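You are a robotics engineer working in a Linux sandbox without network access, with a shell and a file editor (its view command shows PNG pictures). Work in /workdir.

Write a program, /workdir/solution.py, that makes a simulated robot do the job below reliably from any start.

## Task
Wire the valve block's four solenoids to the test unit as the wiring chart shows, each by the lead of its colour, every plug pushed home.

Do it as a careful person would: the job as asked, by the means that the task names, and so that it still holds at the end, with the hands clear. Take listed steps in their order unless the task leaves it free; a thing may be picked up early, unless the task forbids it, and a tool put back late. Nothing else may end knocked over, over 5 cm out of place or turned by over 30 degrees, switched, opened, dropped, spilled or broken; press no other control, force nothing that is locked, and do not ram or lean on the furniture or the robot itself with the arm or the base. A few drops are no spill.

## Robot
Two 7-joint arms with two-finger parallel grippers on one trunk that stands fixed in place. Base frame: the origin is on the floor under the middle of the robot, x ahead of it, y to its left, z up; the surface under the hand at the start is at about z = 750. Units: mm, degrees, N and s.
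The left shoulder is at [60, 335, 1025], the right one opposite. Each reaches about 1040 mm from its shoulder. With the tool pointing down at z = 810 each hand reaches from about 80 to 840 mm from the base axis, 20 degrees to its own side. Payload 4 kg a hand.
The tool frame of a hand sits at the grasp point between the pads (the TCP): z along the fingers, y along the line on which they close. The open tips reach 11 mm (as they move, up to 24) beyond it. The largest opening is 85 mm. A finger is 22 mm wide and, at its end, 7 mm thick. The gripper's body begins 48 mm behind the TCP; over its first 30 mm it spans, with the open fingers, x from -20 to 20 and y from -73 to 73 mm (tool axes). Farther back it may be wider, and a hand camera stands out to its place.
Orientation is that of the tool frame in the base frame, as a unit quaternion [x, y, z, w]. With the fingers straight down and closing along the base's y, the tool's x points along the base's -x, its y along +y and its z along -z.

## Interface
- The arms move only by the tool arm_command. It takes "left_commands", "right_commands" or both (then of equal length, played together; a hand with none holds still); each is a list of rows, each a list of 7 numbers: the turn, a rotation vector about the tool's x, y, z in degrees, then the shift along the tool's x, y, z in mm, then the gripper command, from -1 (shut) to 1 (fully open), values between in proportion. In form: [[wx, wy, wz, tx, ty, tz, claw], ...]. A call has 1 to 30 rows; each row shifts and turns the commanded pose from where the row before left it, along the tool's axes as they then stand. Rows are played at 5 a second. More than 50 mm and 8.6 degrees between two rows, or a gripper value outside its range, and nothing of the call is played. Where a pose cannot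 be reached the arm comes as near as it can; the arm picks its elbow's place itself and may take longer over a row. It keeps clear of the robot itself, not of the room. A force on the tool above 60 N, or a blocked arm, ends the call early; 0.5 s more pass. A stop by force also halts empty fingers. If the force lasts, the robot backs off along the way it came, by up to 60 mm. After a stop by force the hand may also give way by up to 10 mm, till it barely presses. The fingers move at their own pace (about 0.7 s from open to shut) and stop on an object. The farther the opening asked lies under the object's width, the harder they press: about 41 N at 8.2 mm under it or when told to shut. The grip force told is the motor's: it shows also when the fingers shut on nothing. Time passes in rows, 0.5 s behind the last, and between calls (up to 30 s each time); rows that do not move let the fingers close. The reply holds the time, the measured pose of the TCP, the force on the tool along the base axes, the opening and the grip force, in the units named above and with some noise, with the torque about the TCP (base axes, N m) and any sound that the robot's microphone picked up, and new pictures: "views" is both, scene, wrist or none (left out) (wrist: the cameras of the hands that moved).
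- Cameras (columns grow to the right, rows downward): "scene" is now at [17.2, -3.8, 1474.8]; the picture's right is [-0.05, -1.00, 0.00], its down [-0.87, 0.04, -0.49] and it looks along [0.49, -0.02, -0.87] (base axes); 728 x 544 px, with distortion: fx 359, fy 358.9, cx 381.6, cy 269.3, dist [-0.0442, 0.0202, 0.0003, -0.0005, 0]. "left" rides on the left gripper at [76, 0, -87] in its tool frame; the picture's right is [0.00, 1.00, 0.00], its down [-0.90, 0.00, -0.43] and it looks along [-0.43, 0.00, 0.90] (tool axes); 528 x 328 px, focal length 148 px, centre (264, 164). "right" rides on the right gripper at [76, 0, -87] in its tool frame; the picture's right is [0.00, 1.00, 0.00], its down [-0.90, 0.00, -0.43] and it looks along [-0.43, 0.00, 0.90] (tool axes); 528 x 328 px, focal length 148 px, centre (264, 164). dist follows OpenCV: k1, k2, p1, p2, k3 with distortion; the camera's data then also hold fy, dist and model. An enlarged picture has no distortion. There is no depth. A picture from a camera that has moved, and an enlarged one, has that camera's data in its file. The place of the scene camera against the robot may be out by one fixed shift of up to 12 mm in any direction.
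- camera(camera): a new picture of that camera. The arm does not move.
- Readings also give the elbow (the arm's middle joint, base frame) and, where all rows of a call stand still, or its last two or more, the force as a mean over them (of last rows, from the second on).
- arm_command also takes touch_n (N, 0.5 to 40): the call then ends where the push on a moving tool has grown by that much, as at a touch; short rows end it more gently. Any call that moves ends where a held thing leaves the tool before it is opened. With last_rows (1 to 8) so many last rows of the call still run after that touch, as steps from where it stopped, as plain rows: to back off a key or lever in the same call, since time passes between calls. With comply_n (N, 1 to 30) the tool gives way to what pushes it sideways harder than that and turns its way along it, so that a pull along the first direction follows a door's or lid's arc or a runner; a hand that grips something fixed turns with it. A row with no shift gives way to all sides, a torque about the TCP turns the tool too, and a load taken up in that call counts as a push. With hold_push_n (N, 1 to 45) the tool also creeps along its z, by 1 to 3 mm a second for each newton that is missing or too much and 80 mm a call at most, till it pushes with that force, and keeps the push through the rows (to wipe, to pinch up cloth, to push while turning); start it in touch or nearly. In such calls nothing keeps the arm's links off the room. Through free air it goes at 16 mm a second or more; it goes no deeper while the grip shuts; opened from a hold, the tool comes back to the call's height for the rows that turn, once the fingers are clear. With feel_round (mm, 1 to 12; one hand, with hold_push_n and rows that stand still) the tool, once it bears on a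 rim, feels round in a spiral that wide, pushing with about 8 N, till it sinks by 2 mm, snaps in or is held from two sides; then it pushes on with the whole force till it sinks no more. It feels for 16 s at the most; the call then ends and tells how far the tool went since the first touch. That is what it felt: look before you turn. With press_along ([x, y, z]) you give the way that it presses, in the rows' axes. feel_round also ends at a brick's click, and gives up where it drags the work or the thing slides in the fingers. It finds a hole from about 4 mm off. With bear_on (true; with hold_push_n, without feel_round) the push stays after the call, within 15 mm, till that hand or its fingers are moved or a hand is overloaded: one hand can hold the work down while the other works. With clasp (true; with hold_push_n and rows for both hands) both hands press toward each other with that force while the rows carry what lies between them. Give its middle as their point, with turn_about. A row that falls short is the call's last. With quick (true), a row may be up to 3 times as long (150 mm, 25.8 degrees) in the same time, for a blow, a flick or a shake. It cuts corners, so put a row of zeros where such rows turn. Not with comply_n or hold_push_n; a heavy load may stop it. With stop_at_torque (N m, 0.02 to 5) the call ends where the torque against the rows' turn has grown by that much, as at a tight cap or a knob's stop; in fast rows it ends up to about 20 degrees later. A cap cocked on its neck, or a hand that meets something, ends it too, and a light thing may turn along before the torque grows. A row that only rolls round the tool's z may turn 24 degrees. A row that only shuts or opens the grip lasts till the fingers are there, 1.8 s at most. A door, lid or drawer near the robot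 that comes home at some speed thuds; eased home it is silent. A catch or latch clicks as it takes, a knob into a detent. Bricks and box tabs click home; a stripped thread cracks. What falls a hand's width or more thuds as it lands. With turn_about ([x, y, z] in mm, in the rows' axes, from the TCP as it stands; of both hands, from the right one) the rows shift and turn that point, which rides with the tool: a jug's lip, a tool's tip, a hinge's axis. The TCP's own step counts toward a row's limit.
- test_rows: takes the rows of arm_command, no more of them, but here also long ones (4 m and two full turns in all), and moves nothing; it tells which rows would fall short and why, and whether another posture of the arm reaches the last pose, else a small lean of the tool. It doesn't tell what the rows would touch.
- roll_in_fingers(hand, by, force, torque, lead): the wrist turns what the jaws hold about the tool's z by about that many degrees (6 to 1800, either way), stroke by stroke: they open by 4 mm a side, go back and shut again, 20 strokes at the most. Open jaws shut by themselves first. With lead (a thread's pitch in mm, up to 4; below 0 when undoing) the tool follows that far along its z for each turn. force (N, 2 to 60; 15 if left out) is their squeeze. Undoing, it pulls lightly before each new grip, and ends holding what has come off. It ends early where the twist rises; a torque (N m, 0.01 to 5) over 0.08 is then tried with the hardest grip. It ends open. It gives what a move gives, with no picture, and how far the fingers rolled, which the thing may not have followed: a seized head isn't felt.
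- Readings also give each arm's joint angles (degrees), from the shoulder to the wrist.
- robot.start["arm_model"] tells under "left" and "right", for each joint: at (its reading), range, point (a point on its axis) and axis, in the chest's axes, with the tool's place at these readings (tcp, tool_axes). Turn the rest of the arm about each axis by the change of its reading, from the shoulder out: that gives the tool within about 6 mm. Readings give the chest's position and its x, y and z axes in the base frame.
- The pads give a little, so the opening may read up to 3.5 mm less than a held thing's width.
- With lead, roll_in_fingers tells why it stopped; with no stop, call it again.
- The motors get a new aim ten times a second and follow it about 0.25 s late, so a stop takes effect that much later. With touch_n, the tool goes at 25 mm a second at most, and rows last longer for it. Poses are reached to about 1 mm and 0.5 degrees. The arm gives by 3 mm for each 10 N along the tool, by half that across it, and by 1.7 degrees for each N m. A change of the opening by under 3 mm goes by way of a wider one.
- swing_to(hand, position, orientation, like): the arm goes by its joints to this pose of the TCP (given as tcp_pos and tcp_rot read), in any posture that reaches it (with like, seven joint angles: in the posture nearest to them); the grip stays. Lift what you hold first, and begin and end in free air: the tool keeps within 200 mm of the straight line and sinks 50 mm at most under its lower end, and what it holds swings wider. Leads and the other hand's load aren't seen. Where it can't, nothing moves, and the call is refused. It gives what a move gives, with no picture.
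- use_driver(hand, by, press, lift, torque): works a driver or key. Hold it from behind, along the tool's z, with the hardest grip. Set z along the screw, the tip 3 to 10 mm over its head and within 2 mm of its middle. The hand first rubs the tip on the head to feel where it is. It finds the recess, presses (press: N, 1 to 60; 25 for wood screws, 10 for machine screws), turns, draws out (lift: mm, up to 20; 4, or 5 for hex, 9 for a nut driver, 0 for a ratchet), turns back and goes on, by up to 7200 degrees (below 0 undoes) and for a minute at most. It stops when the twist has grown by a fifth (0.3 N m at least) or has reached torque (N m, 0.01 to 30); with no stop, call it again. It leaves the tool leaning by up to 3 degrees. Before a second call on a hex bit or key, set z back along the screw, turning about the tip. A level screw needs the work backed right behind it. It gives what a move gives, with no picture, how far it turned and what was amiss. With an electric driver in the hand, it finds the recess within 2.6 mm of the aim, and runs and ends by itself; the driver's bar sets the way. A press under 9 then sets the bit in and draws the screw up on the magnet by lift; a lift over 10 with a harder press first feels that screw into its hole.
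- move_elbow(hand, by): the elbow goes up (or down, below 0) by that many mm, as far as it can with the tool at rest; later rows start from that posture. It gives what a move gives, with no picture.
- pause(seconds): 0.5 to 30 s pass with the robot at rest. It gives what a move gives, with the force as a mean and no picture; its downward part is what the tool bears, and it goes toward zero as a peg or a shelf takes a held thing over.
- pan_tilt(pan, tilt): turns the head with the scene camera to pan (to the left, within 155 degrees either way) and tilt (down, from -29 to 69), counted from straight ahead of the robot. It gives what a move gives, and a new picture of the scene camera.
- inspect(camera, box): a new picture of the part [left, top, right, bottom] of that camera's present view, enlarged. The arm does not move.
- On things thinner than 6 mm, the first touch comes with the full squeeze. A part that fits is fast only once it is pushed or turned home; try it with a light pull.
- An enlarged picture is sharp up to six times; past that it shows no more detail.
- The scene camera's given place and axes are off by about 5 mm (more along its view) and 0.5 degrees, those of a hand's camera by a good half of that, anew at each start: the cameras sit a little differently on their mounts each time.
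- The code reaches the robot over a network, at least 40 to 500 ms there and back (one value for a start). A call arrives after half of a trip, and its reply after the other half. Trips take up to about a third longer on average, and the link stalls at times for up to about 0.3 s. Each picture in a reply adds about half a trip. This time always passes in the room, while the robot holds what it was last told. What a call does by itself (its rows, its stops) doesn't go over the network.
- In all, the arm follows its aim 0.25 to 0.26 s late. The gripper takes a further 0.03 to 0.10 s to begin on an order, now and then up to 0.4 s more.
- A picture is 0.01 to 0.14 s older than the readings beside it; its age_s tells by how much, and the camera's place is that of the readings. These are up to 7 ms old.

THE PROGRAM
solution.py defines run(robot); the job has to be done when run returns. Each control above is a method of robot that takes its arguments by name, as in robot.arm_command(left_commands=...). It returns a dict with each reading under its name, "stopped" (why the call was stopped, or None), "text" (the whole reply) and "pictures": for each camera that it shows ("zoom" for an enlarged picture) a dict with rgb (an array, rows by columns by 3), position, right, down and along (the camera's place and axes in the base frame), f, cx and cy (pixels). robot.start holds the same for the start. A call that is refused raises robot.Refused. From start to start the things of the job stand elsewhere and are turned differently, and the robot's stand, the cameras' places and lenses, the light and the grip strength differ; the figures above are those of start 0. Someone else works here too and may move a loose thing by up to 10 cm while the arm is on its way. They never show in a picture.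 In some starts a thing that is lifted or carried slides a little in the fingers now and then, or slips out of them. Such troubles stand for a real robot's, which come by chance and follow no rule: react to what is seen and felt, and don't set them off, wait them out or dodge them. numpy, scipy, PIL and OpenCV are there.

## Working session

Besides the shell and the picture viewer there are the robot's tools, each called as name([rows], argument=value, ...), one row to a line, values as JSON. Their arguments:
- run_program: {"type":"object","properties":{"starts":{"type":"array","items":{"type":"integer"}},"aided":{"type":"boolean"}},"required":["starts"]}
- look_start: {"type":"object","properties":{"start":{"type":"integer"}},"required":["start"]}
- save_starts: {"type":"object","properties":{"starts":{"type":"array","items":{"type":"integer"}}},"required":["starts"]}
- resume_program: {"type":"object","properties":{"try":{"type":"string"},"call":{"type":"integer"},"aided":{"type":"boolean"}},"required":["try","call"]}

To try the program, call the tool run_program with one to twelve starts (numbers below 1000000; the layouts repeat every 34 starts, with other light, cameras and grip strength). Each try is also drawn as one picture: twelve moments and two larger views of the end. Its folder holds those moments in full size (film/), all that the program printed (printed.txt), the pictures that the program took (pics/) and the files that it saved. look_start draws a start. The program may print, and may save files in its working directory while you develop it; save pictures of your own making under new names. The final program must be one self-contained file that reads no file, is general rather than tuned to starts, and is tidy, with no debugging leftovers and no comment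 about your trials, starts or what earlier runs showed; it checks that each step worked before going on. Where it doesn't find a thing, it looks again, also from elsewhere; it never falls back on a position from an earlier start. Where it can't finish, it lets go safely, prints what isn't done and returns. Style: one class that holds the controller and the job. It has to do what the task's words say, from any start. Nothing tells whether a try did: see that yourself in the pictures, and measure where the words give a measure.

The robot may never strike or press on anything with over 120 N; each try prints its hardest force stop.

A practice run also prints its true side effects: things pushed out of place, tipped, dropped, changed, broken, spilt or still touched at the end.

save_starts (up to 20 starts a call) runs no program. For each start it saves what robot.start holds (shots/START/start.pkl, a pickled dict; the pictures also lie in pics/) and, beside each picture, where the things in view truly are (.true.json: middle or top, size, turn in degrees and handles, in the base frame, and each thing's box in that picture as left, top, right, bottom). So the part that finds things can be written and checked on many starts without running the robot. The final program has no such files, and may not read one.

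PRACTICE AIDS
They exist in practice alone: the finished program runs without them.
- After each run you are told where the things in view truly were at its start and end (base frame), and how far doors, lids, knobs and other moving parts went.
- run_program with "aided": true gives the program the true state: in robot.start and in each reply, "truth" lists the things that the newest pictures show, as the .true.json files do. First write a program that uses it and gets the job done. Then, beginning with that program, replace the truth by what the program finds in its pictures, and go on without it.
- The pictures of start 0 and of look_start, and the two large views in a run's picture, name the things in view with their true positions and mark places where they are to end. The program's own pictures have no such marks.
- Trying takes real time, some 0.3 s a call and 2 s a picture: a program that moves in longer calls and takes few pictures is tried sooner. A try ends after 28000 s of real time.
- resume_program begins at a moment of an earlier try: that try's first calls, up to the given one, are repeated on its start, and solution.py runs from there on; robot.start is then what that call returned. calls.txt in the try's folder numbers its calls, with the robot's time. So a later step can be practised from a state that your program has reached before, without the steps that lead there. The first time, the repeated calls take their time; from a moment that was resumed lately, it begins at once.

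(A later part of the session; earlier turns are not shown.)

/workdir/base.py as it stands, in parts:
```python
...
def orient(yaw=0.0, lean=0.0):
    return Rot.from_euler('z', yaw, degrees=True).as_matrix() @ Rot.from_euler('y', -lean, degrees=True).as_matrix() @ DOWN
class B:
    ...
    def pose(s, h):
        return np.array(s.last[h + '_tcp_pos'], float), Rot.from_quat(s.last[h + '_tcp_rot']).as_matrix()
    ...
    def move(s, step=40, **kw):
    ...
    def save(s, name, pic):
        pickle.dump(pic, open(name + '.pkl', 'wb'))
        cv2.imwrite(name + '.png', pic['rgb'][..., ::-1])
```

View /workdir/v/a.png

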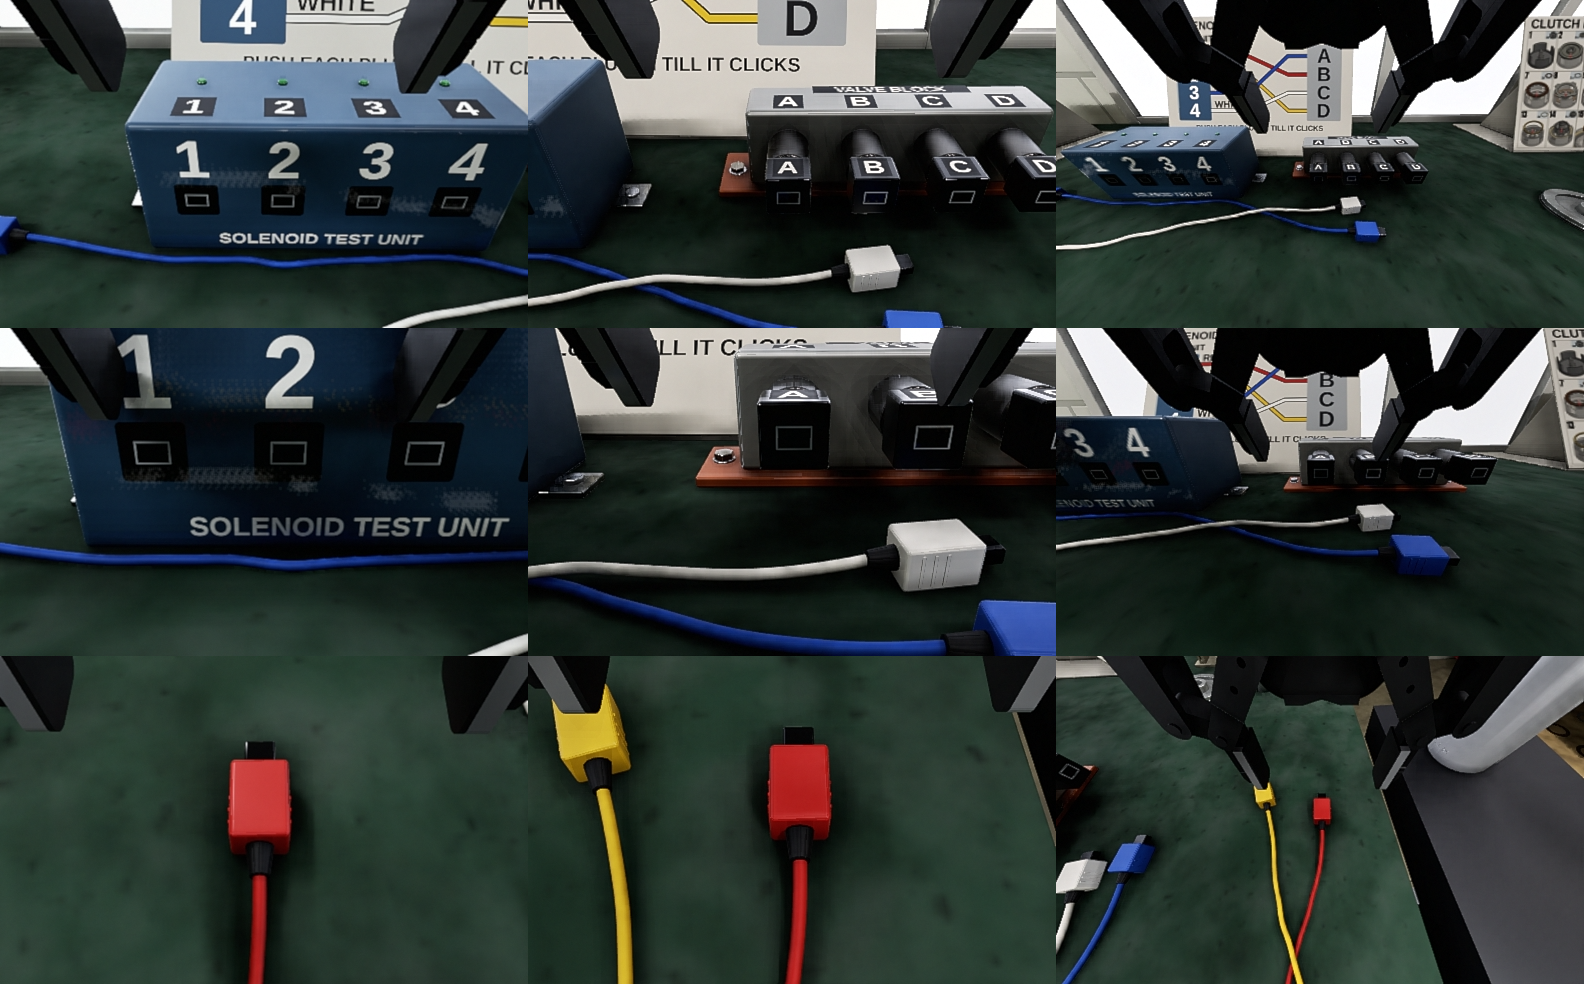

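View /workdir/runs/002_start0/z0.png

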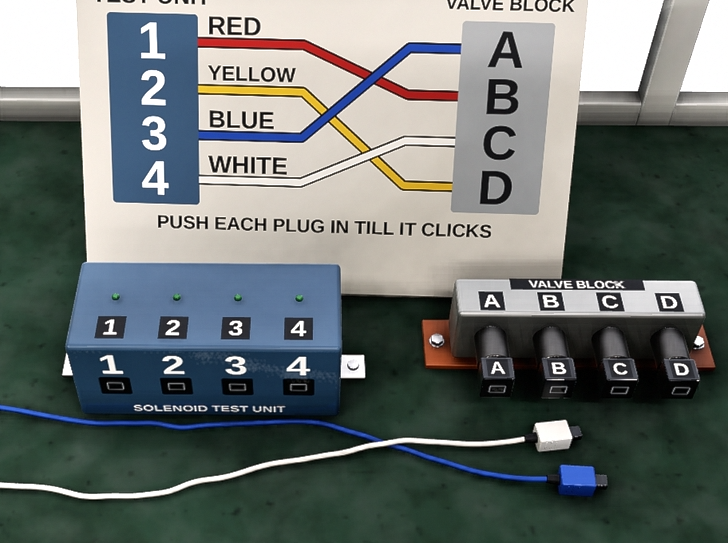

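View /workdir/runs/002_start0/film.png

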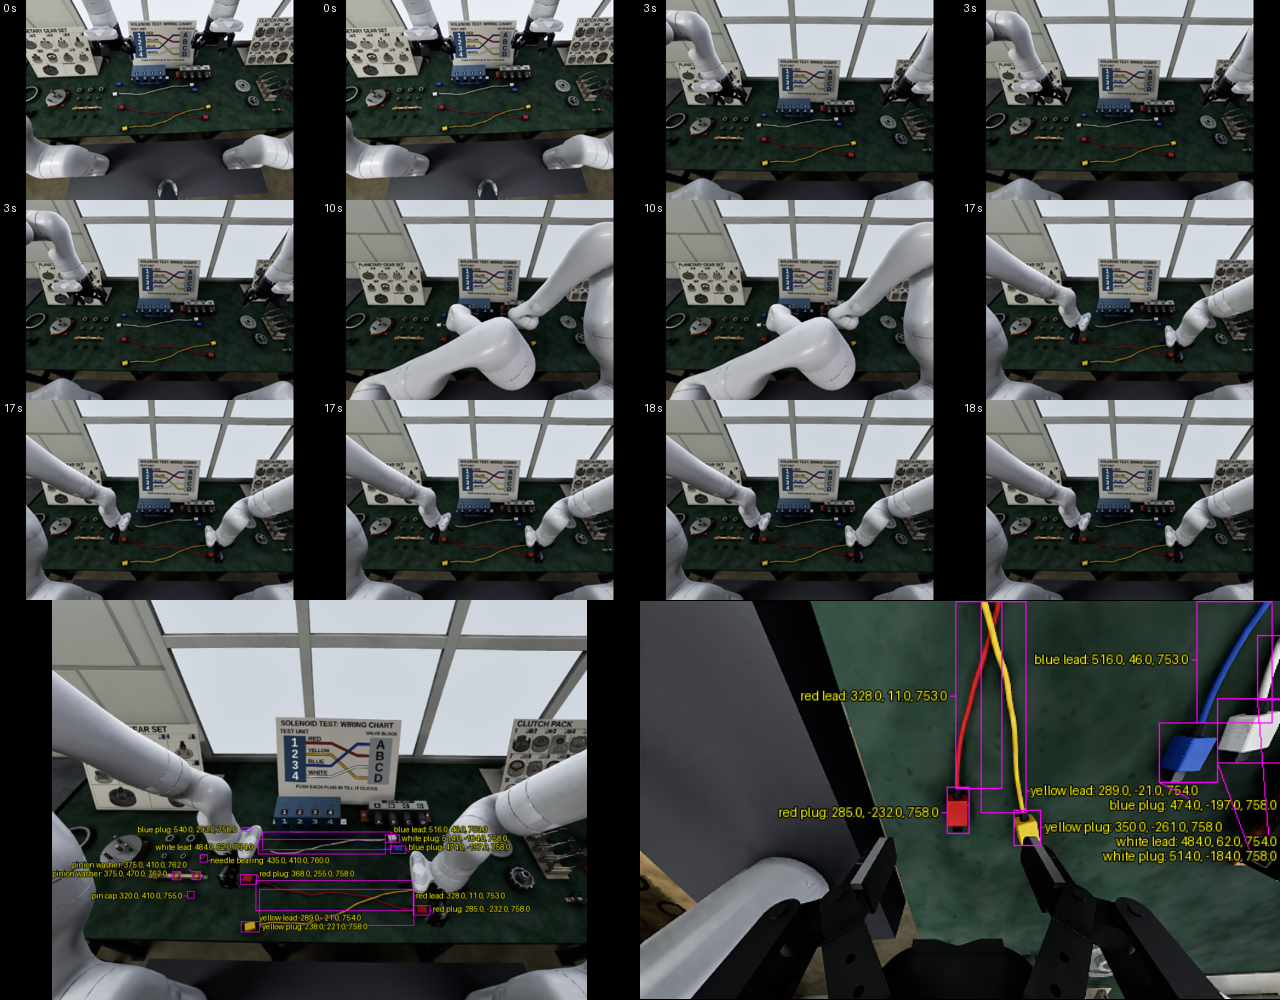

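```bash
cd /workdir && cat > geo.py <<'EOF'
import numpy as np, pickle, cv2, json
def load(p): return pickle.load(open(p,'rb'))
def loadpic(stem):
    d=json.load(open(stem+'.json')); d={k:(np.array(v) if isinstance(v,list) else v) for k,v in d.items()}
    d['rgb']=cv2.imread(stem+'.png')[...,::-1].copy(); return d
def ray(pic,u,v,flip=False):
    H,W=pic['rgb'].shape[:2]
    if flip: u,v=W-1-u,H-1-v
    d=pic['along']+pic['right']*(u+.5-pic['cx'])/pic['f']+pic['down']*(v+.5-pic['cy'])/pic['f']
    return np.array(pic['position']),d/np.linalg.norm(d)
def tri(*rays):
    A=sum(np.eye(3)-np.outer(d,d) for o,d in rays); b=sum((np.eye(3)-np.outer(d,d))@o for o,d in rays)
    p=np.linalg.solve(A,b); return np.round(p,1),[round(float(np.linalg.norm(np.cross(p-o,d))),2) for o,d in rays]
def hit(r,ax,val):
    o,d=r; return np.round(o+d*(val-o[ax])/d[ax],1)
EOF
python3 -c "
from geo import *
D='runs/002_start0/'
l1,l2,r1,r2,z,l3,r3=[load(D+n+'.pkl') for n in 'left1z left2z right1z right2z z0 left3z right3z'.split()]
print(tri(ray(l1,198,200,1),ray(l2,152,452-328,1)),tri(ray(l1,198,200,1),ray(l2,152,452-328,1),ray(z,116,386)))
print(tri(ray(l1,283,201,1),ray(l2,288,452-328,1)))
print(tri(ray(l1,369,202,1),ray(l2,425,453-328,1)))
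print(tri(ray(r1,788-528,198,1),ray(r2,795-528,437-328,1)))
print(tri(ray(r1,874-528,198,1),ray(r2,933-528,437-328,1)))
print('unit top front corners', [hit(ray(l1,*q,1),0,580) for q in ((127,124),(528,126),(153,247),(490,249))])
print('rim', [hit(ray(l2,*q,1),0,578) for q in ((271,441-328),(306,441-328),(271,464-328),(305,464-328),(255,423-328),(323,423-328),(257,479-328))])
print('plug top', [hit(ray(l3,q[0],q[1]-656,1),2,766) for q in ((231,760),(289,760),(231,842),(289,842))])
print('nose', [hit(ray(l3,q[0],q[1]-656,1),2,761) for q in ((245,742),(274,742),(260,876))])
print('plug top', [hit(ray(r3,q[0]-528,q[1]-656,1),2,766) for q in ((770,745),(828,745),(770,826),(828,826))])
print('nose', [hit(ray(r3,q[0]-528,q[1]-656,1),2,761) for q in ((784,727),(813,727),(799,861))])
for p in (l1,l2,l3,r3,load(D+'left3.pkl')): print({k:v for k,v in p.items() if k!='rgb'})
"
```

```text
(array([536. , 164.6, 792.2]), [0.41, 0.41]) (array([535.6, 160.1, 792.6]), [3.88, 4.52, 8.36])
(array([535.9, 116.6, 791.8]), [0.07, 0.07])
(array([535.8,  68.2, 791.3]), [0.13, 0.13])
(array([ 535.5, -139.1,  797.2]), [0.07, 0.07])
(array([ 534.9, -186.4,  797.4]), [0.25, 0.25])
unit top front corners [array([580., 212., 816.]), array([580. , -36.1, 815.2]), array([580. , 213.5, 706.4]), array([580. , -49. , 705.1])]
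rim [array([578. , 122. , 782.5]), array([578. , 105.8, 782.5]), array([578. , 121.9, 771.2]), array([578. , 105.8, 771.1]), array([578. , 129.3, 791.1]), array([578. ,  98.4, 790.9]), array([578. , 128.7, 763.4])]
plug top [array([360. , 270.9, 766. ]), array([377.4, 267.8, 766. ]), array([356. , 243.8, 766. ]), array([372.2, 240.9, 766. ])]
nose [array([365.6, 280. , 761. ]), array([374.8, 278.4, 761. ]), array([362.6, 234.1, 761. ])]
plug top [array([ 290.7, -251. ,  766. ]), array([ 272.6, -249.4,  766. ]), array([ 292.6, -223. ,  766. ]), array([ 275.8, -221.6,  766. ])]
nose [array([ 285.5, -260.9,  761. ]), array([ 276. , -260.1,  761. ]), array([ 285. , -213.4,  761. ])]
{'position': array([369.7, 127.3, 935.5]), 'right': array([-0.0023,  1.    , -0.0012]), 'down': array([0.5676, 0.0023, 0.8233]), 'along': array([ 0.8234,  0.0011, -0.5676]), 'f': 389.7, 'cx': 264.0, 'cy': 169.3, 'age_s': 0.035}
{'position': array([404.8, 125.1, 837.6]), 'right': array([-4.0e-04,  1.0e+00,  5.5e-03]), 'down': array([ 0.4106, -0.0049,  0.9118]), 'along': array([ 0.9118,  0.0025, -0.4106]), 'f': 389.7, 'cx': 264.0, 'cy': 169.3, 'age_s': 0.044}
{'position': array([355. , 181.7, 906.1]), 'right': array([-0.9852,  0.1715,  0.0032]), 'down': array([0.1559, 0.8879, 0.4328]), 'along': array([ 0.0713,  0.4269, -0.9015]), 'f': 538.0, 'cx': 264.0, 'cy': 160.4, 'age_s': 0.034}
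{'position': array([ 292.4, -156.6,  908.1]), 'right': array([ 0.9963, -0.086 , -0.0024]), 'down': array([-0.0768, -0.901 ,  0.4269]), 'along': array([-0.0388, -0.4252, -0.9043]), 'f': 538.0, 'cx': 264.0, 'cy': 160.4, 'age_s': 0.023}
{'position': array([355.1, 181.6, 906. ]), 'right': array([-0.9853,  0.1706,  0.0036]), 'down': array([0.1553, 0.8881, 0.4327]), 'along': array([ 0.0706,  0.4269, -0.9016]), 'f': 147.6, 'cx': 264.0, 'cy': 164.0, 'age_s': 0.037}
```

```bash
cd /workdir && python3 -c "
from geo import *
D='runs/002_start0/'
l1,l2,r1,r2,z,l3,r3=[load(D+n+'.pkl') for n in 'left1z left2z right1z right2z z0 left3z right3z'.split()]
print('unit front corners', [hit(ray(l1,*q,1),0,537) for q in ((127,124),(528,126),(153,247),(490,249))])
print('rim', [hit(ray(l2,*q,1),0,536) for q in ((271,441-328),(306,441-328),(271,464-328),(305,464-328),(255,423-328),(323,423-328),(257,479-328))])
print('solenoid', [hit(ray(r2,q[0]-528,q[1]-328,1),0,535.5) for q in ((757,402),(830,402),(760,467),(828,467),(776,426),(812,449))])
"
cat base.py > solution.py; cat >> solution.py <<'EOF'
def run(robot):
    b = B(robot)
    def show(t, r):
        print(t, r['time'], r['left_tcp_pos'], r['left_tcp_rot'], r['left_ft_force'], r['left_moment'], r['left_opening'], r['left_grasp_force'], r['stopped'])
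    def still(n=2, **kw):
        b.last = robot.arm_command(left_commands=[[0,0,0,0,0,0,b.grip['left']]]*n, **kw); show('still', b.last)
    b.move(left=([368, 255, 900], orient(80, 12)), right=([400, -380, 1050], orient()))
    still(); still(); still()
    b.grip['left'] = -0.2
    R = orient(80, 12)
    ax = np.array([np.cos(np.radians(80)), np.sin(np.radians(80)), 0])
    g = np.array([368, 255, 758]) - 2 * ax
    b.move(left=(g - R[:, 2] * 60, R)); still(); still()
    b.save('a', robot.inspect(camera='left', box=[184, 110, 344, 210])['pictures']['zoom'])
    b.move(left=(g - R[:, 2] * 22, R), step=10); still(); still()
    b.save('b', robot.inspect(camera='left', box=[184, 140, 344, 240])['pictures']['zoom'])
    b.move(left=(g - R[:, 2] * 10, R), step=2, touch_n=4); print(b.last['text']); still(); still()
    b.move(left=(b.pose('left')[0] + [0, 0, 3], R)); still(); still()
    b.grip['left'] = -1
    still(1); still()
    b.save('c', robot.inspect(camera='left', box=[184, 140, 344, 240])['pictures']['zoom'])
    print([t for t in b.last.get('truth', []) if 'red' in t['name']])
    b.move(left=(b.pose('left')[0] + [0, 0, 70], R), step=20); still(); still()
    r = robot.inspect(camera='left', box=[184, 140, 344, 240])
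    b.save('d', r['pictures']['zoom'])
    print([t for t in r.get('truth', []) if 'red' in t['name']])
    R = orient(0, 12)
    b.move(left=([480, 164.6, 850], R), step=20); still(); still()
    b.move(left=([495, 164.6, 812], R), step=20); still(); still()
    r = robot.inspect(camera='left', box=[184, 140, 344, 240])
    b.save('e', r['pictures']['zoom'])
    print([t for t in r.get('truth', []) if 'red' in t['name']])
    b.save('f', robot.camera(camera='left')['pictures']['left'])
    print(b.last['text'])
EOF
```

```text
unit front corners [array([537. , 194.7, 840.4]), array([537. ,  -2.7, 839.8]), array([537. , 195.9, 753.2]), array([537. , -13. , 752.2])]
rim [array([536. , 122.7, 795.9]), array([536. , 110.5, 795.8]), array([536. , 122.7, 787.3]), array([536. , 110.5, 787.2]), array([536. , 128.3, 802.4]), array([536. , 104.9, 802.3]), array([536. , 127.8, 781.4])]
solenoid [array([ 535.5, -126.5,  809.4]), array([ 535.5, -150.8,  809.3]), array([ 535.5, -126.7,  786.1]), array([ 535.5, -151. ,  786.1]), array([ 535.5, -132.7,  801.1]), array([ 535.5, -145.2,  792.9])]
```

run_program(starts=[0], aided=true)

```text
start 0: the program ran to its end; ended at 35 s after 33 calls; force stops 0; side effects: red lead a is still touched; picture: runs/003_start0/film.png
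truly, at the start (base frame, mm): red lead middle [328.0, 11.0, 753.0]; red plug middle [368.0, 255.0, 758.0], turned -10.0 degrees; red plug middle [285.0, -232.0, 758.0], turned 175.0 degrees; yellow lead middle [289.0, -21.0, 754.0]; yellow plug middle [238.0, 221.0, 758.0], turned 14.0 degrees; yellow plug middle [350.0, -261.0, 758.0], turned -168.0 degrees; blue lead middle [516.0, 46.0, 753.0]; blue plug middle [540.0, 293.0, 758.0], turned -3.0 degrees; blue plug middle [474.0, -197.0, 758.0], turned 177.0 degrees; white lead middle [484.0, 62.0, 754.0]; white plug middle [464.0, 309.0, 758.0], turned 7.0 degrees; white plug middle [514.0, -184.0, 758.0], turned -172.0 degrees; needle bearing middle [435.0, 410.0, 760.0], turned -90.0 degrees; planet pinion middle [500.0, 400.0, 760.0], turned -90.0 degrees; pinion washer middle [375.0, 410.0, 762.0], turned -90.0 degrees; pin cap middle [320.0, 410.0, 755.0], turned -90.0 degrees
truly, at the end (base frame, mm): red lead middle [355.0, 8.0, 760.0]; red plug middle [502.0, 164.0, 792.0], turned -90.0 degrees; red plug middle [286.0, -226.0, 758.0], turned 171.0 degrees; yellow lead middle [290.0, -20.0, 754.0]; yellow plug middle [238.0, 221.0, 758.0], turned 14.0 degrees; yellow plug middle [350.0, -261.0, 758.0], turned -168.0 degrees; blue lead middle [516.0, 46.0, 753.0]; blue plug middle [540.0, 293.0, 758.0], turned -3.0 degrees; blue plug middle [474.0, -197.0, 758.0], turned 177.0 degrees; white lead middle [484.0, 62.0, 754.0]; white plug middle [464.0, 309.0, 758.0], turned 7.0 degrees; white plug middle [514.0, -184.0, 758.0], turned -172.0 degrees; planet pinion middle [500.0, 400.0, 760.0], turned -90.0 degrees; needle bearing middle [435.0, 410.0, 760.0], turned -90.0 degrees; pinion washer middle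 [375.0, 410.0, 762.0], turned -90.0 degrees; wiring chart middle [761.0, -4.0, 883.0], turned -92.0 degrees
 249.0, 846.8] [-0.64, 0.761, 0.067, 0.08] [-0.6, 0.6, 0.1] [0.0, 0.03, 0.0] 18.0 41.2 None
[{'name': 'red lead', 'centre': [330.0, 17.0, 775.0], 'corners': [[289.0, -205.0, 758.0], [289.0, -205.0, 758.0], [365.0, 235.0, 827.0], [365.0, 235.0, 827.0]], 'top_z': 827.0}, {'name': 'red plug', 'centre': [368.0, 255.0, 827.0], 'size': [18.0, 16.0, 46.0], 'yaw': -10.0, 'tilt': 91, 'foot_top_z': [819.0, 836.0]}, {'name': 'red plug', 'centre': [286.0, -226.0, 758.0], 'size': [18.0, 16.0, 46.0], 'yaw': 171.0, 'tilt': 90, 'foot_top_z': [750.0, 766.0]}]
move {'left': array([480. , 164.6, 850. ])} None [([479.7, 164.4, 850.3], [0.5, -0.3, -0.1])]
still 30.4 [479.7, 164.4, 850.3] [-0.001, 0.994, 0.002, 0.106] [0.0, 0.3, -0.7] [0.01, 0.02, 0.01] 18.0 40.9 None
still 31.5 [479.7, 164.4, 850.2] [-0.001, 0.994, 0.002, 0.106] [-0.4, -0.1, 0.1] [-0.02, 0.01, 0.0] 18.0 41.2 None
move {'left': array([495. , 164.6, 812. ])} None [([495.8, 164.2, 811.7], [-0.5, 0.1, 0.3])]
still 33.8 [495.8, 164.3, 811.5] [0.003, 0.995, 0.001, 0.105] [-0.1, -0.3, 0.1] [-0.02, -0.02, -0.01] 18.0 40.5 None
still 34.8 [495.8, 164.4, 811.5] [0.003, 0.995, 0.001, 0.105] [1.1, 0.1, -0.7] [-0.02, 0.0, 0.02] 18.0 40.8 None
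[{'name': 'red lead', 'centre': [355.0, 8.0, 760.0], 'corners': [[289.0, -205.0, 758.0], [289.0, -205.0, 758.0], [481.0, 164.0, 792.0], [435.0, 157.0, 781.0]], 'top_z': 792.0}, {'name': 'red plug', 'centre': [502.0, 164.0, 792.0], 'size': [18.0, 16.0, 46.0], 'yaw': -90.0, 'tilt': 91, 'foot_top_z': [784.0, 800.0]}, {'name': 'red plug', 'centre': [286.0, -226.0, 758.0], 'size': [18.0, 16.0, 46.0], 'yaw': 171.0, 'tilt': 90, 'foot_top_z': [750.0, 766.0]}]
time: 34.8
left_tcp_pos: [495.8, 164.4, 811.5]
left_tcp_rot: [0.003, 0.995, 0.001, 0.105]
left_ft_force: [1.1, 0.1, -0.7]
left_mean force: [-0.23, 0.06, -0.25]
left_moment: [-0.02, 0.0, 0.02]
left_opening: 18.0
left_grasp_force: 40.8
left_joint angles: [2.6, 38.0, -30.9, 111.8, 48.6, 32.5, 112.8]
left_elbow: [317.9, 323.0, 1357.9]
right_tcp_pos: [399.2, -379.7, 1049.5]
right_tcp_rot: [0.0, 1.0, 0.0, 0.0]
right_ft_force: [0.4, 0.5, 0.7]
right_mean force: [-0.02, 0.02, 0.05]
right_moment: [0.03, -0.03, 0.03]
right_opening: 85.2
right_grasp_force: 0.1
right_joint angles: [-60.3, 12.9, -62.6, 98.8, 11.8, 75.5, 175.4]
right_elbow: [96.8, -413.1, 1435.8]
left joints allow a turn about the tool's z of: [80.0, -360.0]
chest position: [0.1, -0.2, 1024.6]
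chest axes: [[1.0, 0.0, 0.0], [0.0, 1.0, 0.0], [0.0, 0.0, 1.0]]
head pan, tilt: [-2.9, 60.8]
```

```bash
cd /workdir/runs/003_start0 && head -60 printed.txt | cut -c1-260; python3 -c "
import cv2,numpy as np
I=[cv2.imread(f'{k}.png')[::-1,::-1] for k in 'abcdef']
cv2.imwrite('../../v/a.png',np.vstack([np.hstack(I[:3]),np.hstack(I[3:])]))
"
```

```text
move {'left': array([368, 255, 900]), 'right': array([ 400, -380, 1050])} None [([367.0, 255.2, 899.3], [0.0, 0.9, 0.5]), ([399.2, -379.9, 1049.4], [0.0, -0.3, -0.8])]
still 3.9 [367.1, 255.1, 899.8] [-0.639, 0.762, 0.065, 0.079] [-1.3, -0.6, -0.3] [0.01, 0.03, -0.02] 85.3 0.0 None
still 4.9 [367.0, 255.1, 899.7] [-0.639, 0.762, 0.065, 0.079] [0.0, -0.9, -0.3] [-0.03, 0.0, 0.0] 85.3 0.1 None
still 6.0 [367.0, 255.1, 899.7] [-0.639, 0.762, 0.065, 0.079] [-0.7, 0.4, 0.8] [0.0, -0.01, 0.01] 85.3 0.0 None
move {'left': array([365.5, 240.7, 816.7])} None [([366.1, 241.4, 816.6], [-0.4, 1.3, -0.1])]
still 8.3 [366.2, 241.2, 817.0] [-0.64, 0.761, 0.069, 0.081] [0.7, 0.8, -0.7] [0.02, 0.02, -0.03] 34.6 0.0 None
still 9.3 [366.2, 241.2, 816.9] [-0.64, 0.761, 0.069, 0.081] [0.8, -0.2, 0.4] [0.02, -0.02, 0.02] 34.6 0.1 None
move {'left': array([366.9, 248.5, 779.5])} None [([366.7, 248.3, 779.2], [0.0, 0.2, 0.1])]
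still 12.1 [366.7, 248.3, 779.6] [-0.64, 0.761, 0.069, 0.081] [-0.8, 0.3, 0.5] [-0.02, -0.03, 0.02] 34.6 0.0 None
still 13.1 [366.7, 248.3, 779.5] [-0.64, 0.761, 0.069, 0.081] [-0.9, -0.1, -0.8] [0.02, -0.02, -0.02] 34.6 0.0 None
move {'left': array([367.3, 251. , 767.8])} stopped in row 6 (left hand): the force on the tool changed by as much as was asked; the commanded pose now lies on the row's line, as far along as the tool got [([367.0, 249.6, 774.8], [0.3, 1.3, 0.1])]
time: 15.1
left_tcp_pos: [367.0, 249.6, 774.8]
left_tcp_rot: [-0.639, 0.762, 0.068, 0.081]
left_ft_force: [0.3, 1.3, 0.1]
left_moment: [0.01, 0.03, -0.01]
left_opening: 34.6
left_grasp_force: 0.1
left_joint angles: [21.3, 33.7, -6.1, 128.4, 36.0, 26.1, 40.1]
left_elbow: [280.6, 250.1, 1376.9]
right_tcp_pos: [399.2, -379.7, 1049.5]
right_tcp_rot: [0.0, 1.0, 0.0, 0.0]
right_ft_force: [-0.5, 0.2, 0.6]
right_moment: [0.04, -0.03, -0.02]
right_opening: 85.2
right_grasp_force: 0.0
right_joint angles: [-60.3, 12.9, -62.6, 98.8, 11.8, 75.5, 175.4]
right_elbow: [96.8, -413.1, 1435.8]
left joints allow a turn about the tool's z of: [170.0, -320.0]
chest position: [0.1, -0.2, 1024.6]
chest axes: [[1.0, 0.0, 0.0], [0.0, 1.0, 0.0], [0.0, 0.0, 1.0]]
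head pan, tilt: [-2.9, 60.8]
stopped in row 6 (left hand): the force on the tool changed by as much as was asked; the commanded pose now lies on the row's line, as far along as the tool got
still 16.2 [367.1, 249.5, 774.8] [-0.638, 0.763, 0.068, 0.081] [0.8, 0.4, 0.4] [0.0, 0.01, 0.0] 34.6 0.3 None
still 17.2 [367.1, 249.5, 774.8] [-0.638, 0.763, 0.068, 0.081] [-0.5, -0.4, 0.0] [0.04, 0.02, 0.0] 34.6 0.1 None
move {'left': array([367.1, 249.5, 777.8])} None [([367.3, 249.2, 777.6], [0.0, 0.6, -0.1])]
still 19.1 [367.4, 249.2, 777.6] [-0.639, 0.763, 0.064, 0.078] [0.1, -0.6, -0.3] [-0.02, 0.0, -0.02] 34.6 0.1 None
still 20.2 [367.5, 249.2, 777.6] [-0.639, 0.763, 0.064, 0.078] [-0.3, 0.4, 0.0] [0.01, -0.01, -0.02] 34.6 0.2 None
still 21.4 [367.4, 249.2, 777.6] [-0.639, 0.763, 0.064, 0.078] [1.1, 0.0, 0.3] [-0.04, 0.02, -0.06] 18.0 40.6 None
still 22.5 [367.4, 249.2, 777.6] [-0.639, 0.763, 0.064, 0.078] [-0.1, 0.4, -0.5] [0.0, 0.01, 0.01] 18.0 41.0 None
[{'name': 'red lead', 'centre': [328.0, 11.0, 753.0], 'corners': [[286.0, -211.0, 758.0], [286.0, -211.0, 758.0], [365.0, 235.0, 758.0], [365.0, 235.0, 758.0]], 'top_z': 758.0}, {'name': 'red plug', 'centre': [368.0, 255.0, 758.0], 'size': [18.0, 16.0, 46.0], 
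move {'left': array([367.4, 249.2, 847.6])} None [([367.0, 248.9, 847.1], [0.1, -0.4, -0.4])]
still 25.2 [367.0, 249.0, 846.7] [-0.64, 0.761, 0.068, 0.079] [0.4, 0.2, 0.4] [0.08, 0.02, 0.0] 18.0 41.3 None
still 26.3 [367.0, 249.0, 846.8] [-0.64, 0.761, 0.067, 0.08] [-0.6, 0.6, 0.1] [0.0, 0.03, 0.0] 18.0 41.2 None
[{'name': 'red lead', 'centre': [330.0, 17.0, 775.0], 'corners': [[289.0, -205.0, 758.0], [289.0, -205.0, 758.0], [365.0, 235.0, 827.0], [365.0, 235.0, 827.0]], 'top_z': 827.0}, {'name': 'red plug', 'centre': [368.0, 255.0, 827.0], 'size': [18.0, 16.0, 46.0], 
move {'left': array([480. , 164.6, 850. ])} None [([479.7, 164.4, 850.3], [0.5, -0.3, -0.1])]
still 30.4 [479.7, 164.4, 850.3] [-0.001, 0.994, 0.002, 0.106] [0.0, 0.3, -0.7] [0.01, 0.02, 0.01] 18.0 40.9 None
still 31.5 [479.7, 164.4, 850.2] [-0.001, 0.994, 0.002, 0.106] [-0.4, -0.1, 0.1] [-0.02, 0.01, 0.0] 18.0 41.2 None
move {'left': array([495. , 164.6, 812. ])} None [([495.8, 164.2, 811.7], [-0.5, 0.1, 0.3])]
still 33.8 [495.8, 164.3, 811.5] [0.003, 0.995, 0.001, 0.105] [-0.1, -0.3, 0.1] [-0.02, -0.02, -0.01] 18.0 40.5 None
still 34.8 [495.8, 164.4, 811.5] [0.003, 0.995, 0.001, 0.105] [1.1, 0.1, -0.7] [-0.02, 0.0, 0.02] 18.0 40.8 None
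[{'name': 'red lead', 'centre': [355.0, 8.0, 760.0], 'corners': [[289.0, -205.0, 758.0], [289.0, -205.0, 758.0], [481.0, 164.0, 792.0], [435.0, 157.0, 781.0]], 'top_z': 792.0}, {'name': 'red plug', 'centre': [502.0, 164.0, 792.0], 'size': [18.0, 16.0, 46.0], '
time: 34.8
left_tcp_pos: [495.8, 164.4, 811.5]
left_tcp_rot: [0.003, 0.995, 0.001, 0.105]
left_ft_force: [1.1, 0.1, -0.7]
left_mean force: [-0.23, 0.06, -0.25]
left_moment: [-0.02, 0.0, 0.02]
left_opening: 18.0
left_grasp_force: 40.8
```

View /workdir/v/a.png

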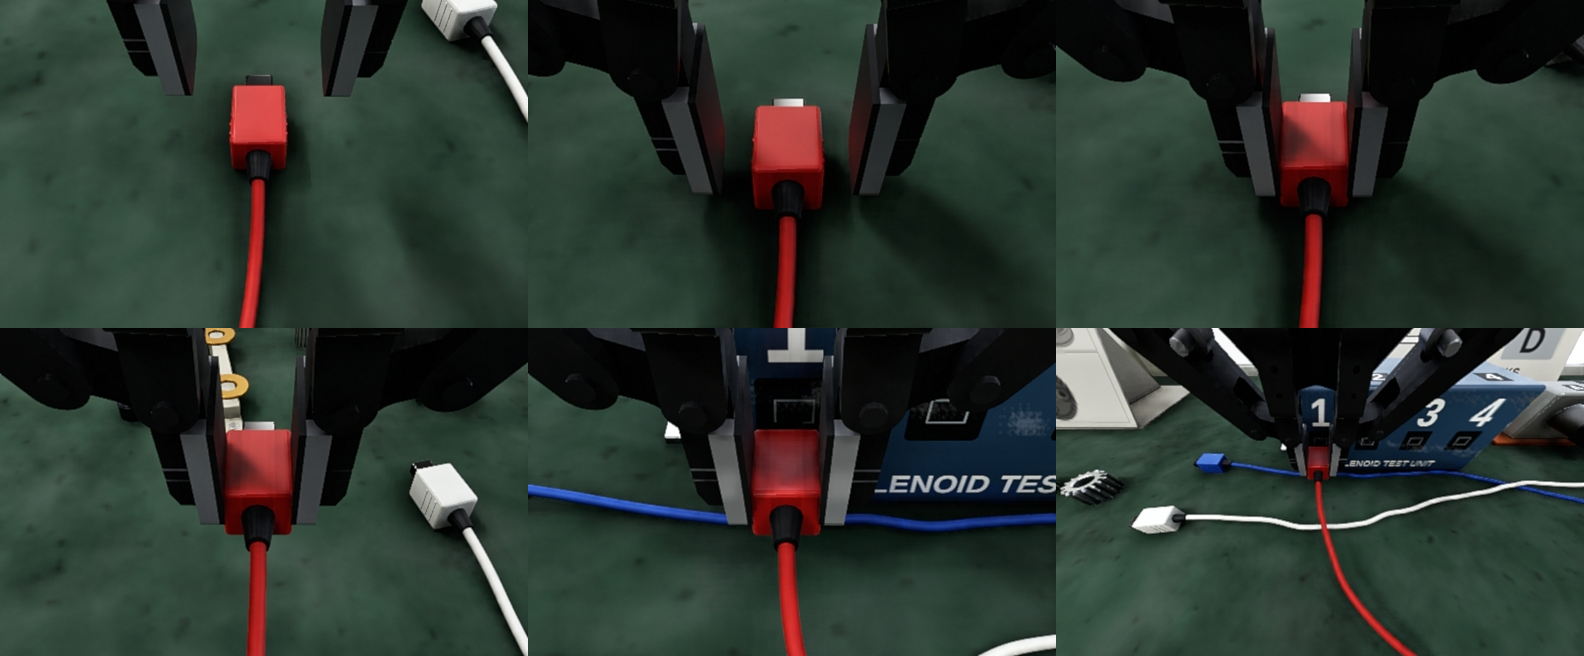

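```bash
cd /workdir && cat base.py > solution.py; cat >> solution.py <<'EOF'
def run(robot):
    b = B(robot)
    b.grip['left'] = -1
    def show(t, r):
        extra = [l for l in r['text'].split('\n') if not l.startswith(('left', 'right', 'chest', 'head', 'time'))]
        print(t, r['time'], r['left_tcp_pos'], r['left_tcp_rot'], r['left_ft_force'], r.get('left_mean force'), r['left_moment'], r['left_opening'], extra, [k for k in r if not k.startswith(('left', 'right', 'chest', 'head', 'time'))])
    def step(d, n=1, **kw):
        R = b.pose('left')[1]
        b.last = robot.arm_command(left_commands=[[0,0,0,*map(float, R.T @ np.array(d, float) / n), b.grip['left']]]*n + [[0,0,0,0,0,0,b.grip['left']]]*3, **kw); show(str(d), b.last)
    def look(n):
        r = robot.inspect(camera='left', box=[204, 150, 324, 225]); b.save(n, r['pictures']['zoom'])
        print([t for t in r.get('truth', []) if 'red plug' in t['name']][:1])
    step([6, 0, 0], 3); look('a')
    for k in range(22):
        step([1.5, 0, 0])
        if k in (2, 4, 8, 12): look('bcde'[(2, 4, 8, 12).index(k)])
        if b.last['left_ft_force'][0] < -35: break
    look('f')
    for k in range(22):
        step([-1.5, 0, 0])
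        if b.last['left_ft_force'][0] > 25: break
    look('g')
EOF
```

```text
(no output)
```

resume_program(try="003_start0", call=33, aided=true)

```text
start 0: the program ran to its end; ended at 103 s after 52 calls; force stops 0; side effects: red lead a is still touched; picture: runs/004_start0/film.png
truly, at the start (base frame, mm): red lead middle [328.0, 11.0, 753.0]; red plug middle [368.0, 255.0, 758.0], turned -10.0 degrees; red plug middle [285.0, -232.0, 758.0], turned 175.0 degrees; yellow lead middle [289.0, -21.0, 754.0]; yellow plug middle [238.0, 221.0, 758.0], turned 14.0 degrees; yellow plug middle [350.0, -261.0, 758.0], turned -168.0 degrees; blue lead middle [516.0, 46.0, 753.0]; blue plug middle [540.0, 293.0, 758.0], turned -3.0 degrees; blue plug middle [474.0, -197.0, 758.0], turned 177.0 degrees; white lead middle [484.0, 62.0, 754.0]; white plug middle [464.0, 309.0, 758.0], turned 7.0 degrees; white plug middle [514.0, -184.0, 758.0], turned -172.0 degrees; needle bearing middle [435.0, 410.0, 760.0], turned -90.0 degrees; planet pinion middle [500.0, 400.0, 760.0], turned -90.0 degrees; pinion washer middle [375.0, 410.0, 762.0], turned -90.0 degrees; pin cap middle [320.0, 410.0, 755.0], turned -90.0 degrees
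truly, at the end (base frame, mm): red lead middle [359.0, 9.0, 760.0]; red plug middle [508.0, 165.0, 793.0], turned -90.0 degrees; red plug middle [286.0, -225.0, 758.0], turned 171.0 degrees; yellow lead middle [291.0, -20.0, 754.0]; yellow plug middle [238.0, 221.0, 758.0], turned 14.0 degrees; yellow plug middle [350.0, -261.0, 758.0], turned -168.0 degrees; blue lead middle [516.0, 46.0, 753.0]; blue plug middle [540.0, 293.0, 758.0], turned -3.0 degrees; blue plug middle [474.0, -197.0, 758.0], turned 177.0 degrees; white lead middle [484.0, 62.0, 754.0]; white plug middle [464.0, 309.0, 758.0], turned 7.0 degrees; white plug middle [514.0, -184.0, 758.0], turned -172.0 degrees; planet pinion middle [500.0, 400.0, 760.0], turned -90.0 degrees; needle bearing middle [435.0, 410.0, 760.0], turned -90.0 degrees; pinion washer middle [375.0, 410.0, 762.0], turned -90.0 degrees; wiring chart middle [761.0, -4.0, 883.0], turned -92.0 degrees
xt', 'truth', 'pictures']
[-1.5, 0, 0] 84.7 [516.0, 162.6, 811.4] [0.003, 0.995, -0.001, 0.097] [-6.3, -1.9, 0.8] [-6.02, -2.58, 0.37] [-0.04, 0.21, -0.01] 18.1 [] ['stopped', 'text', 'truth', 'pictures']
[-1.5, 0, 0] 86.1 [515.9, 162.7, 811.4] [0.003, 0.995, -0.001, 0.098] [-4.5, -2.2, -0.4] [-4.68, -2.84, -0.59] [-0.06, 0.2, -0.03] 18.1 [] ['stopped', 'text', 'truth', 'pictures']
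[-1.5, 0, 0] 87.5 [515.8, 162.6, 811.1] [0.003, 0.995, -0.002, 0.101] [-1.5, -3.6, -1.3] [-1.18, -2.86, -1.27] [-0.06, 0.14, -0.01] 18.1 [] ['stopped', 'text', 'truth', 'pictures']
[-1.5, 0, 0] 89.0 [515.7, 162.6, 811.0] [0.003, 0.995, -0.002, 0.103] [2.0, -2.9, -2.5] [1.74, -2.62, -2.49] [-0.03, 0.1, -0.05] 18.1 [] ['stopped', 'text', 'truth', 'pictures']
[-1.5, 0, 0] 90.5 [515.6, 162.6, 811.0] [0.003, 0.995, -0.003, 0.104] [3.9, -3.6, -4.0] [3.45, -3.32, -3.3] [-0.07, 0.03, -0.03] 18.1 [] ['stopped', 'text', 'truth', 'pictures']
[-1.5, 0, 0] 92.0 [515.5, 162.7, 810.9] [0.003, 0.995, -0.003, 0.105] [4.4, -3.3, -3.4] [5.32, -3.38, -3.81] [-0.03, 0.0, -0.04] 18.1 [] ['stopped', 'text', 'truth', 'pictures']
[-1.5, 0, 0] 93.5 [515.4, 162.7, 810.8] [0.003, 0.994, -0.003, 0.106] [9.1, -3.3, -4.7] [8.8, -3.97, -5.55] [-0.11, -0.05, -0.04] 18.1 [] ['stopped', 'text', 'truth', 'pictures']
[-1.5, 0, 0] 95.0 [514.6, 162.7, 811.0] [0.003, 0.994, -0.003, 0.107] [10.4, -4.1, -5.2] [9.74, -3.75, -5.87] [-0.1, -0.06, -0.09] 18.1 [] ['stopped', 'text', 'truth', 'pictures']
[-1.5, 0, 0] 96.4 [512.5, 162.9, 811.0] [0.003, 0.994, -0.004, 0.106] [10.3, -3.8, -5.6] [10.07, -4.35, -5.74] [-0.06, -0.01, -0.08] 18.1 [] ['stopped', 'text', 'truth', 'pictures']
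[-1.5, 0, 0] 97.9 [506.0, 164.2, 811.5] [0.002, 0.995, 0.0, 0.103] [-2.0, -1.2, 0.3] [3.13, -2.27, -2.39] [-0.03, 0.02, 0.0] 18.1 ['heard: pop'] ['stopped', 'text', 'heard', 'truth', 'pictures']
[-1.5, 0, 0] 99.3 [504.3, 164.9, 812.0] [0.002, 0.995, 0.0, 0.104] [1.0, 0.2, -0.5] [-0.09, 0.01, 0.02] [0.01, 0.02, -0.01] 18.1 [] ['stopped', 'text', 'truth', 'pictures']
[-1.5, 0, 0] 100.8 [503.3, 164.6, 812.2] [0.002, 0.995, 0.0, 0.104] [-0.8, -0.1, 0.1] [-0.16, 0.1, -0.52] [0.0, -0.02, 0.0] 18.1 [] ['stopped', 'text', 'truth', 'pictures']
[-1.5, 0, 0] 102.2 [501.7, 165.0, 812.5] [0.002, 0.995, 0.0, 0.104] [-0.5, -0.2, 0.7] [-0.16, -0.06, -0.03] [-0.01, -0.01, 0.04] 18.1 [] ['stopped', 'text', 'truth', 'pictures']
[{'name': 'red plug', 'centre': [508.0, 165.0, 793.0], 'size': [18.0, 16.0, 46.0], 'yaw': -90.0, 'tilt': 92, 'foot_top_z': [784.0, 802.0]}]
```

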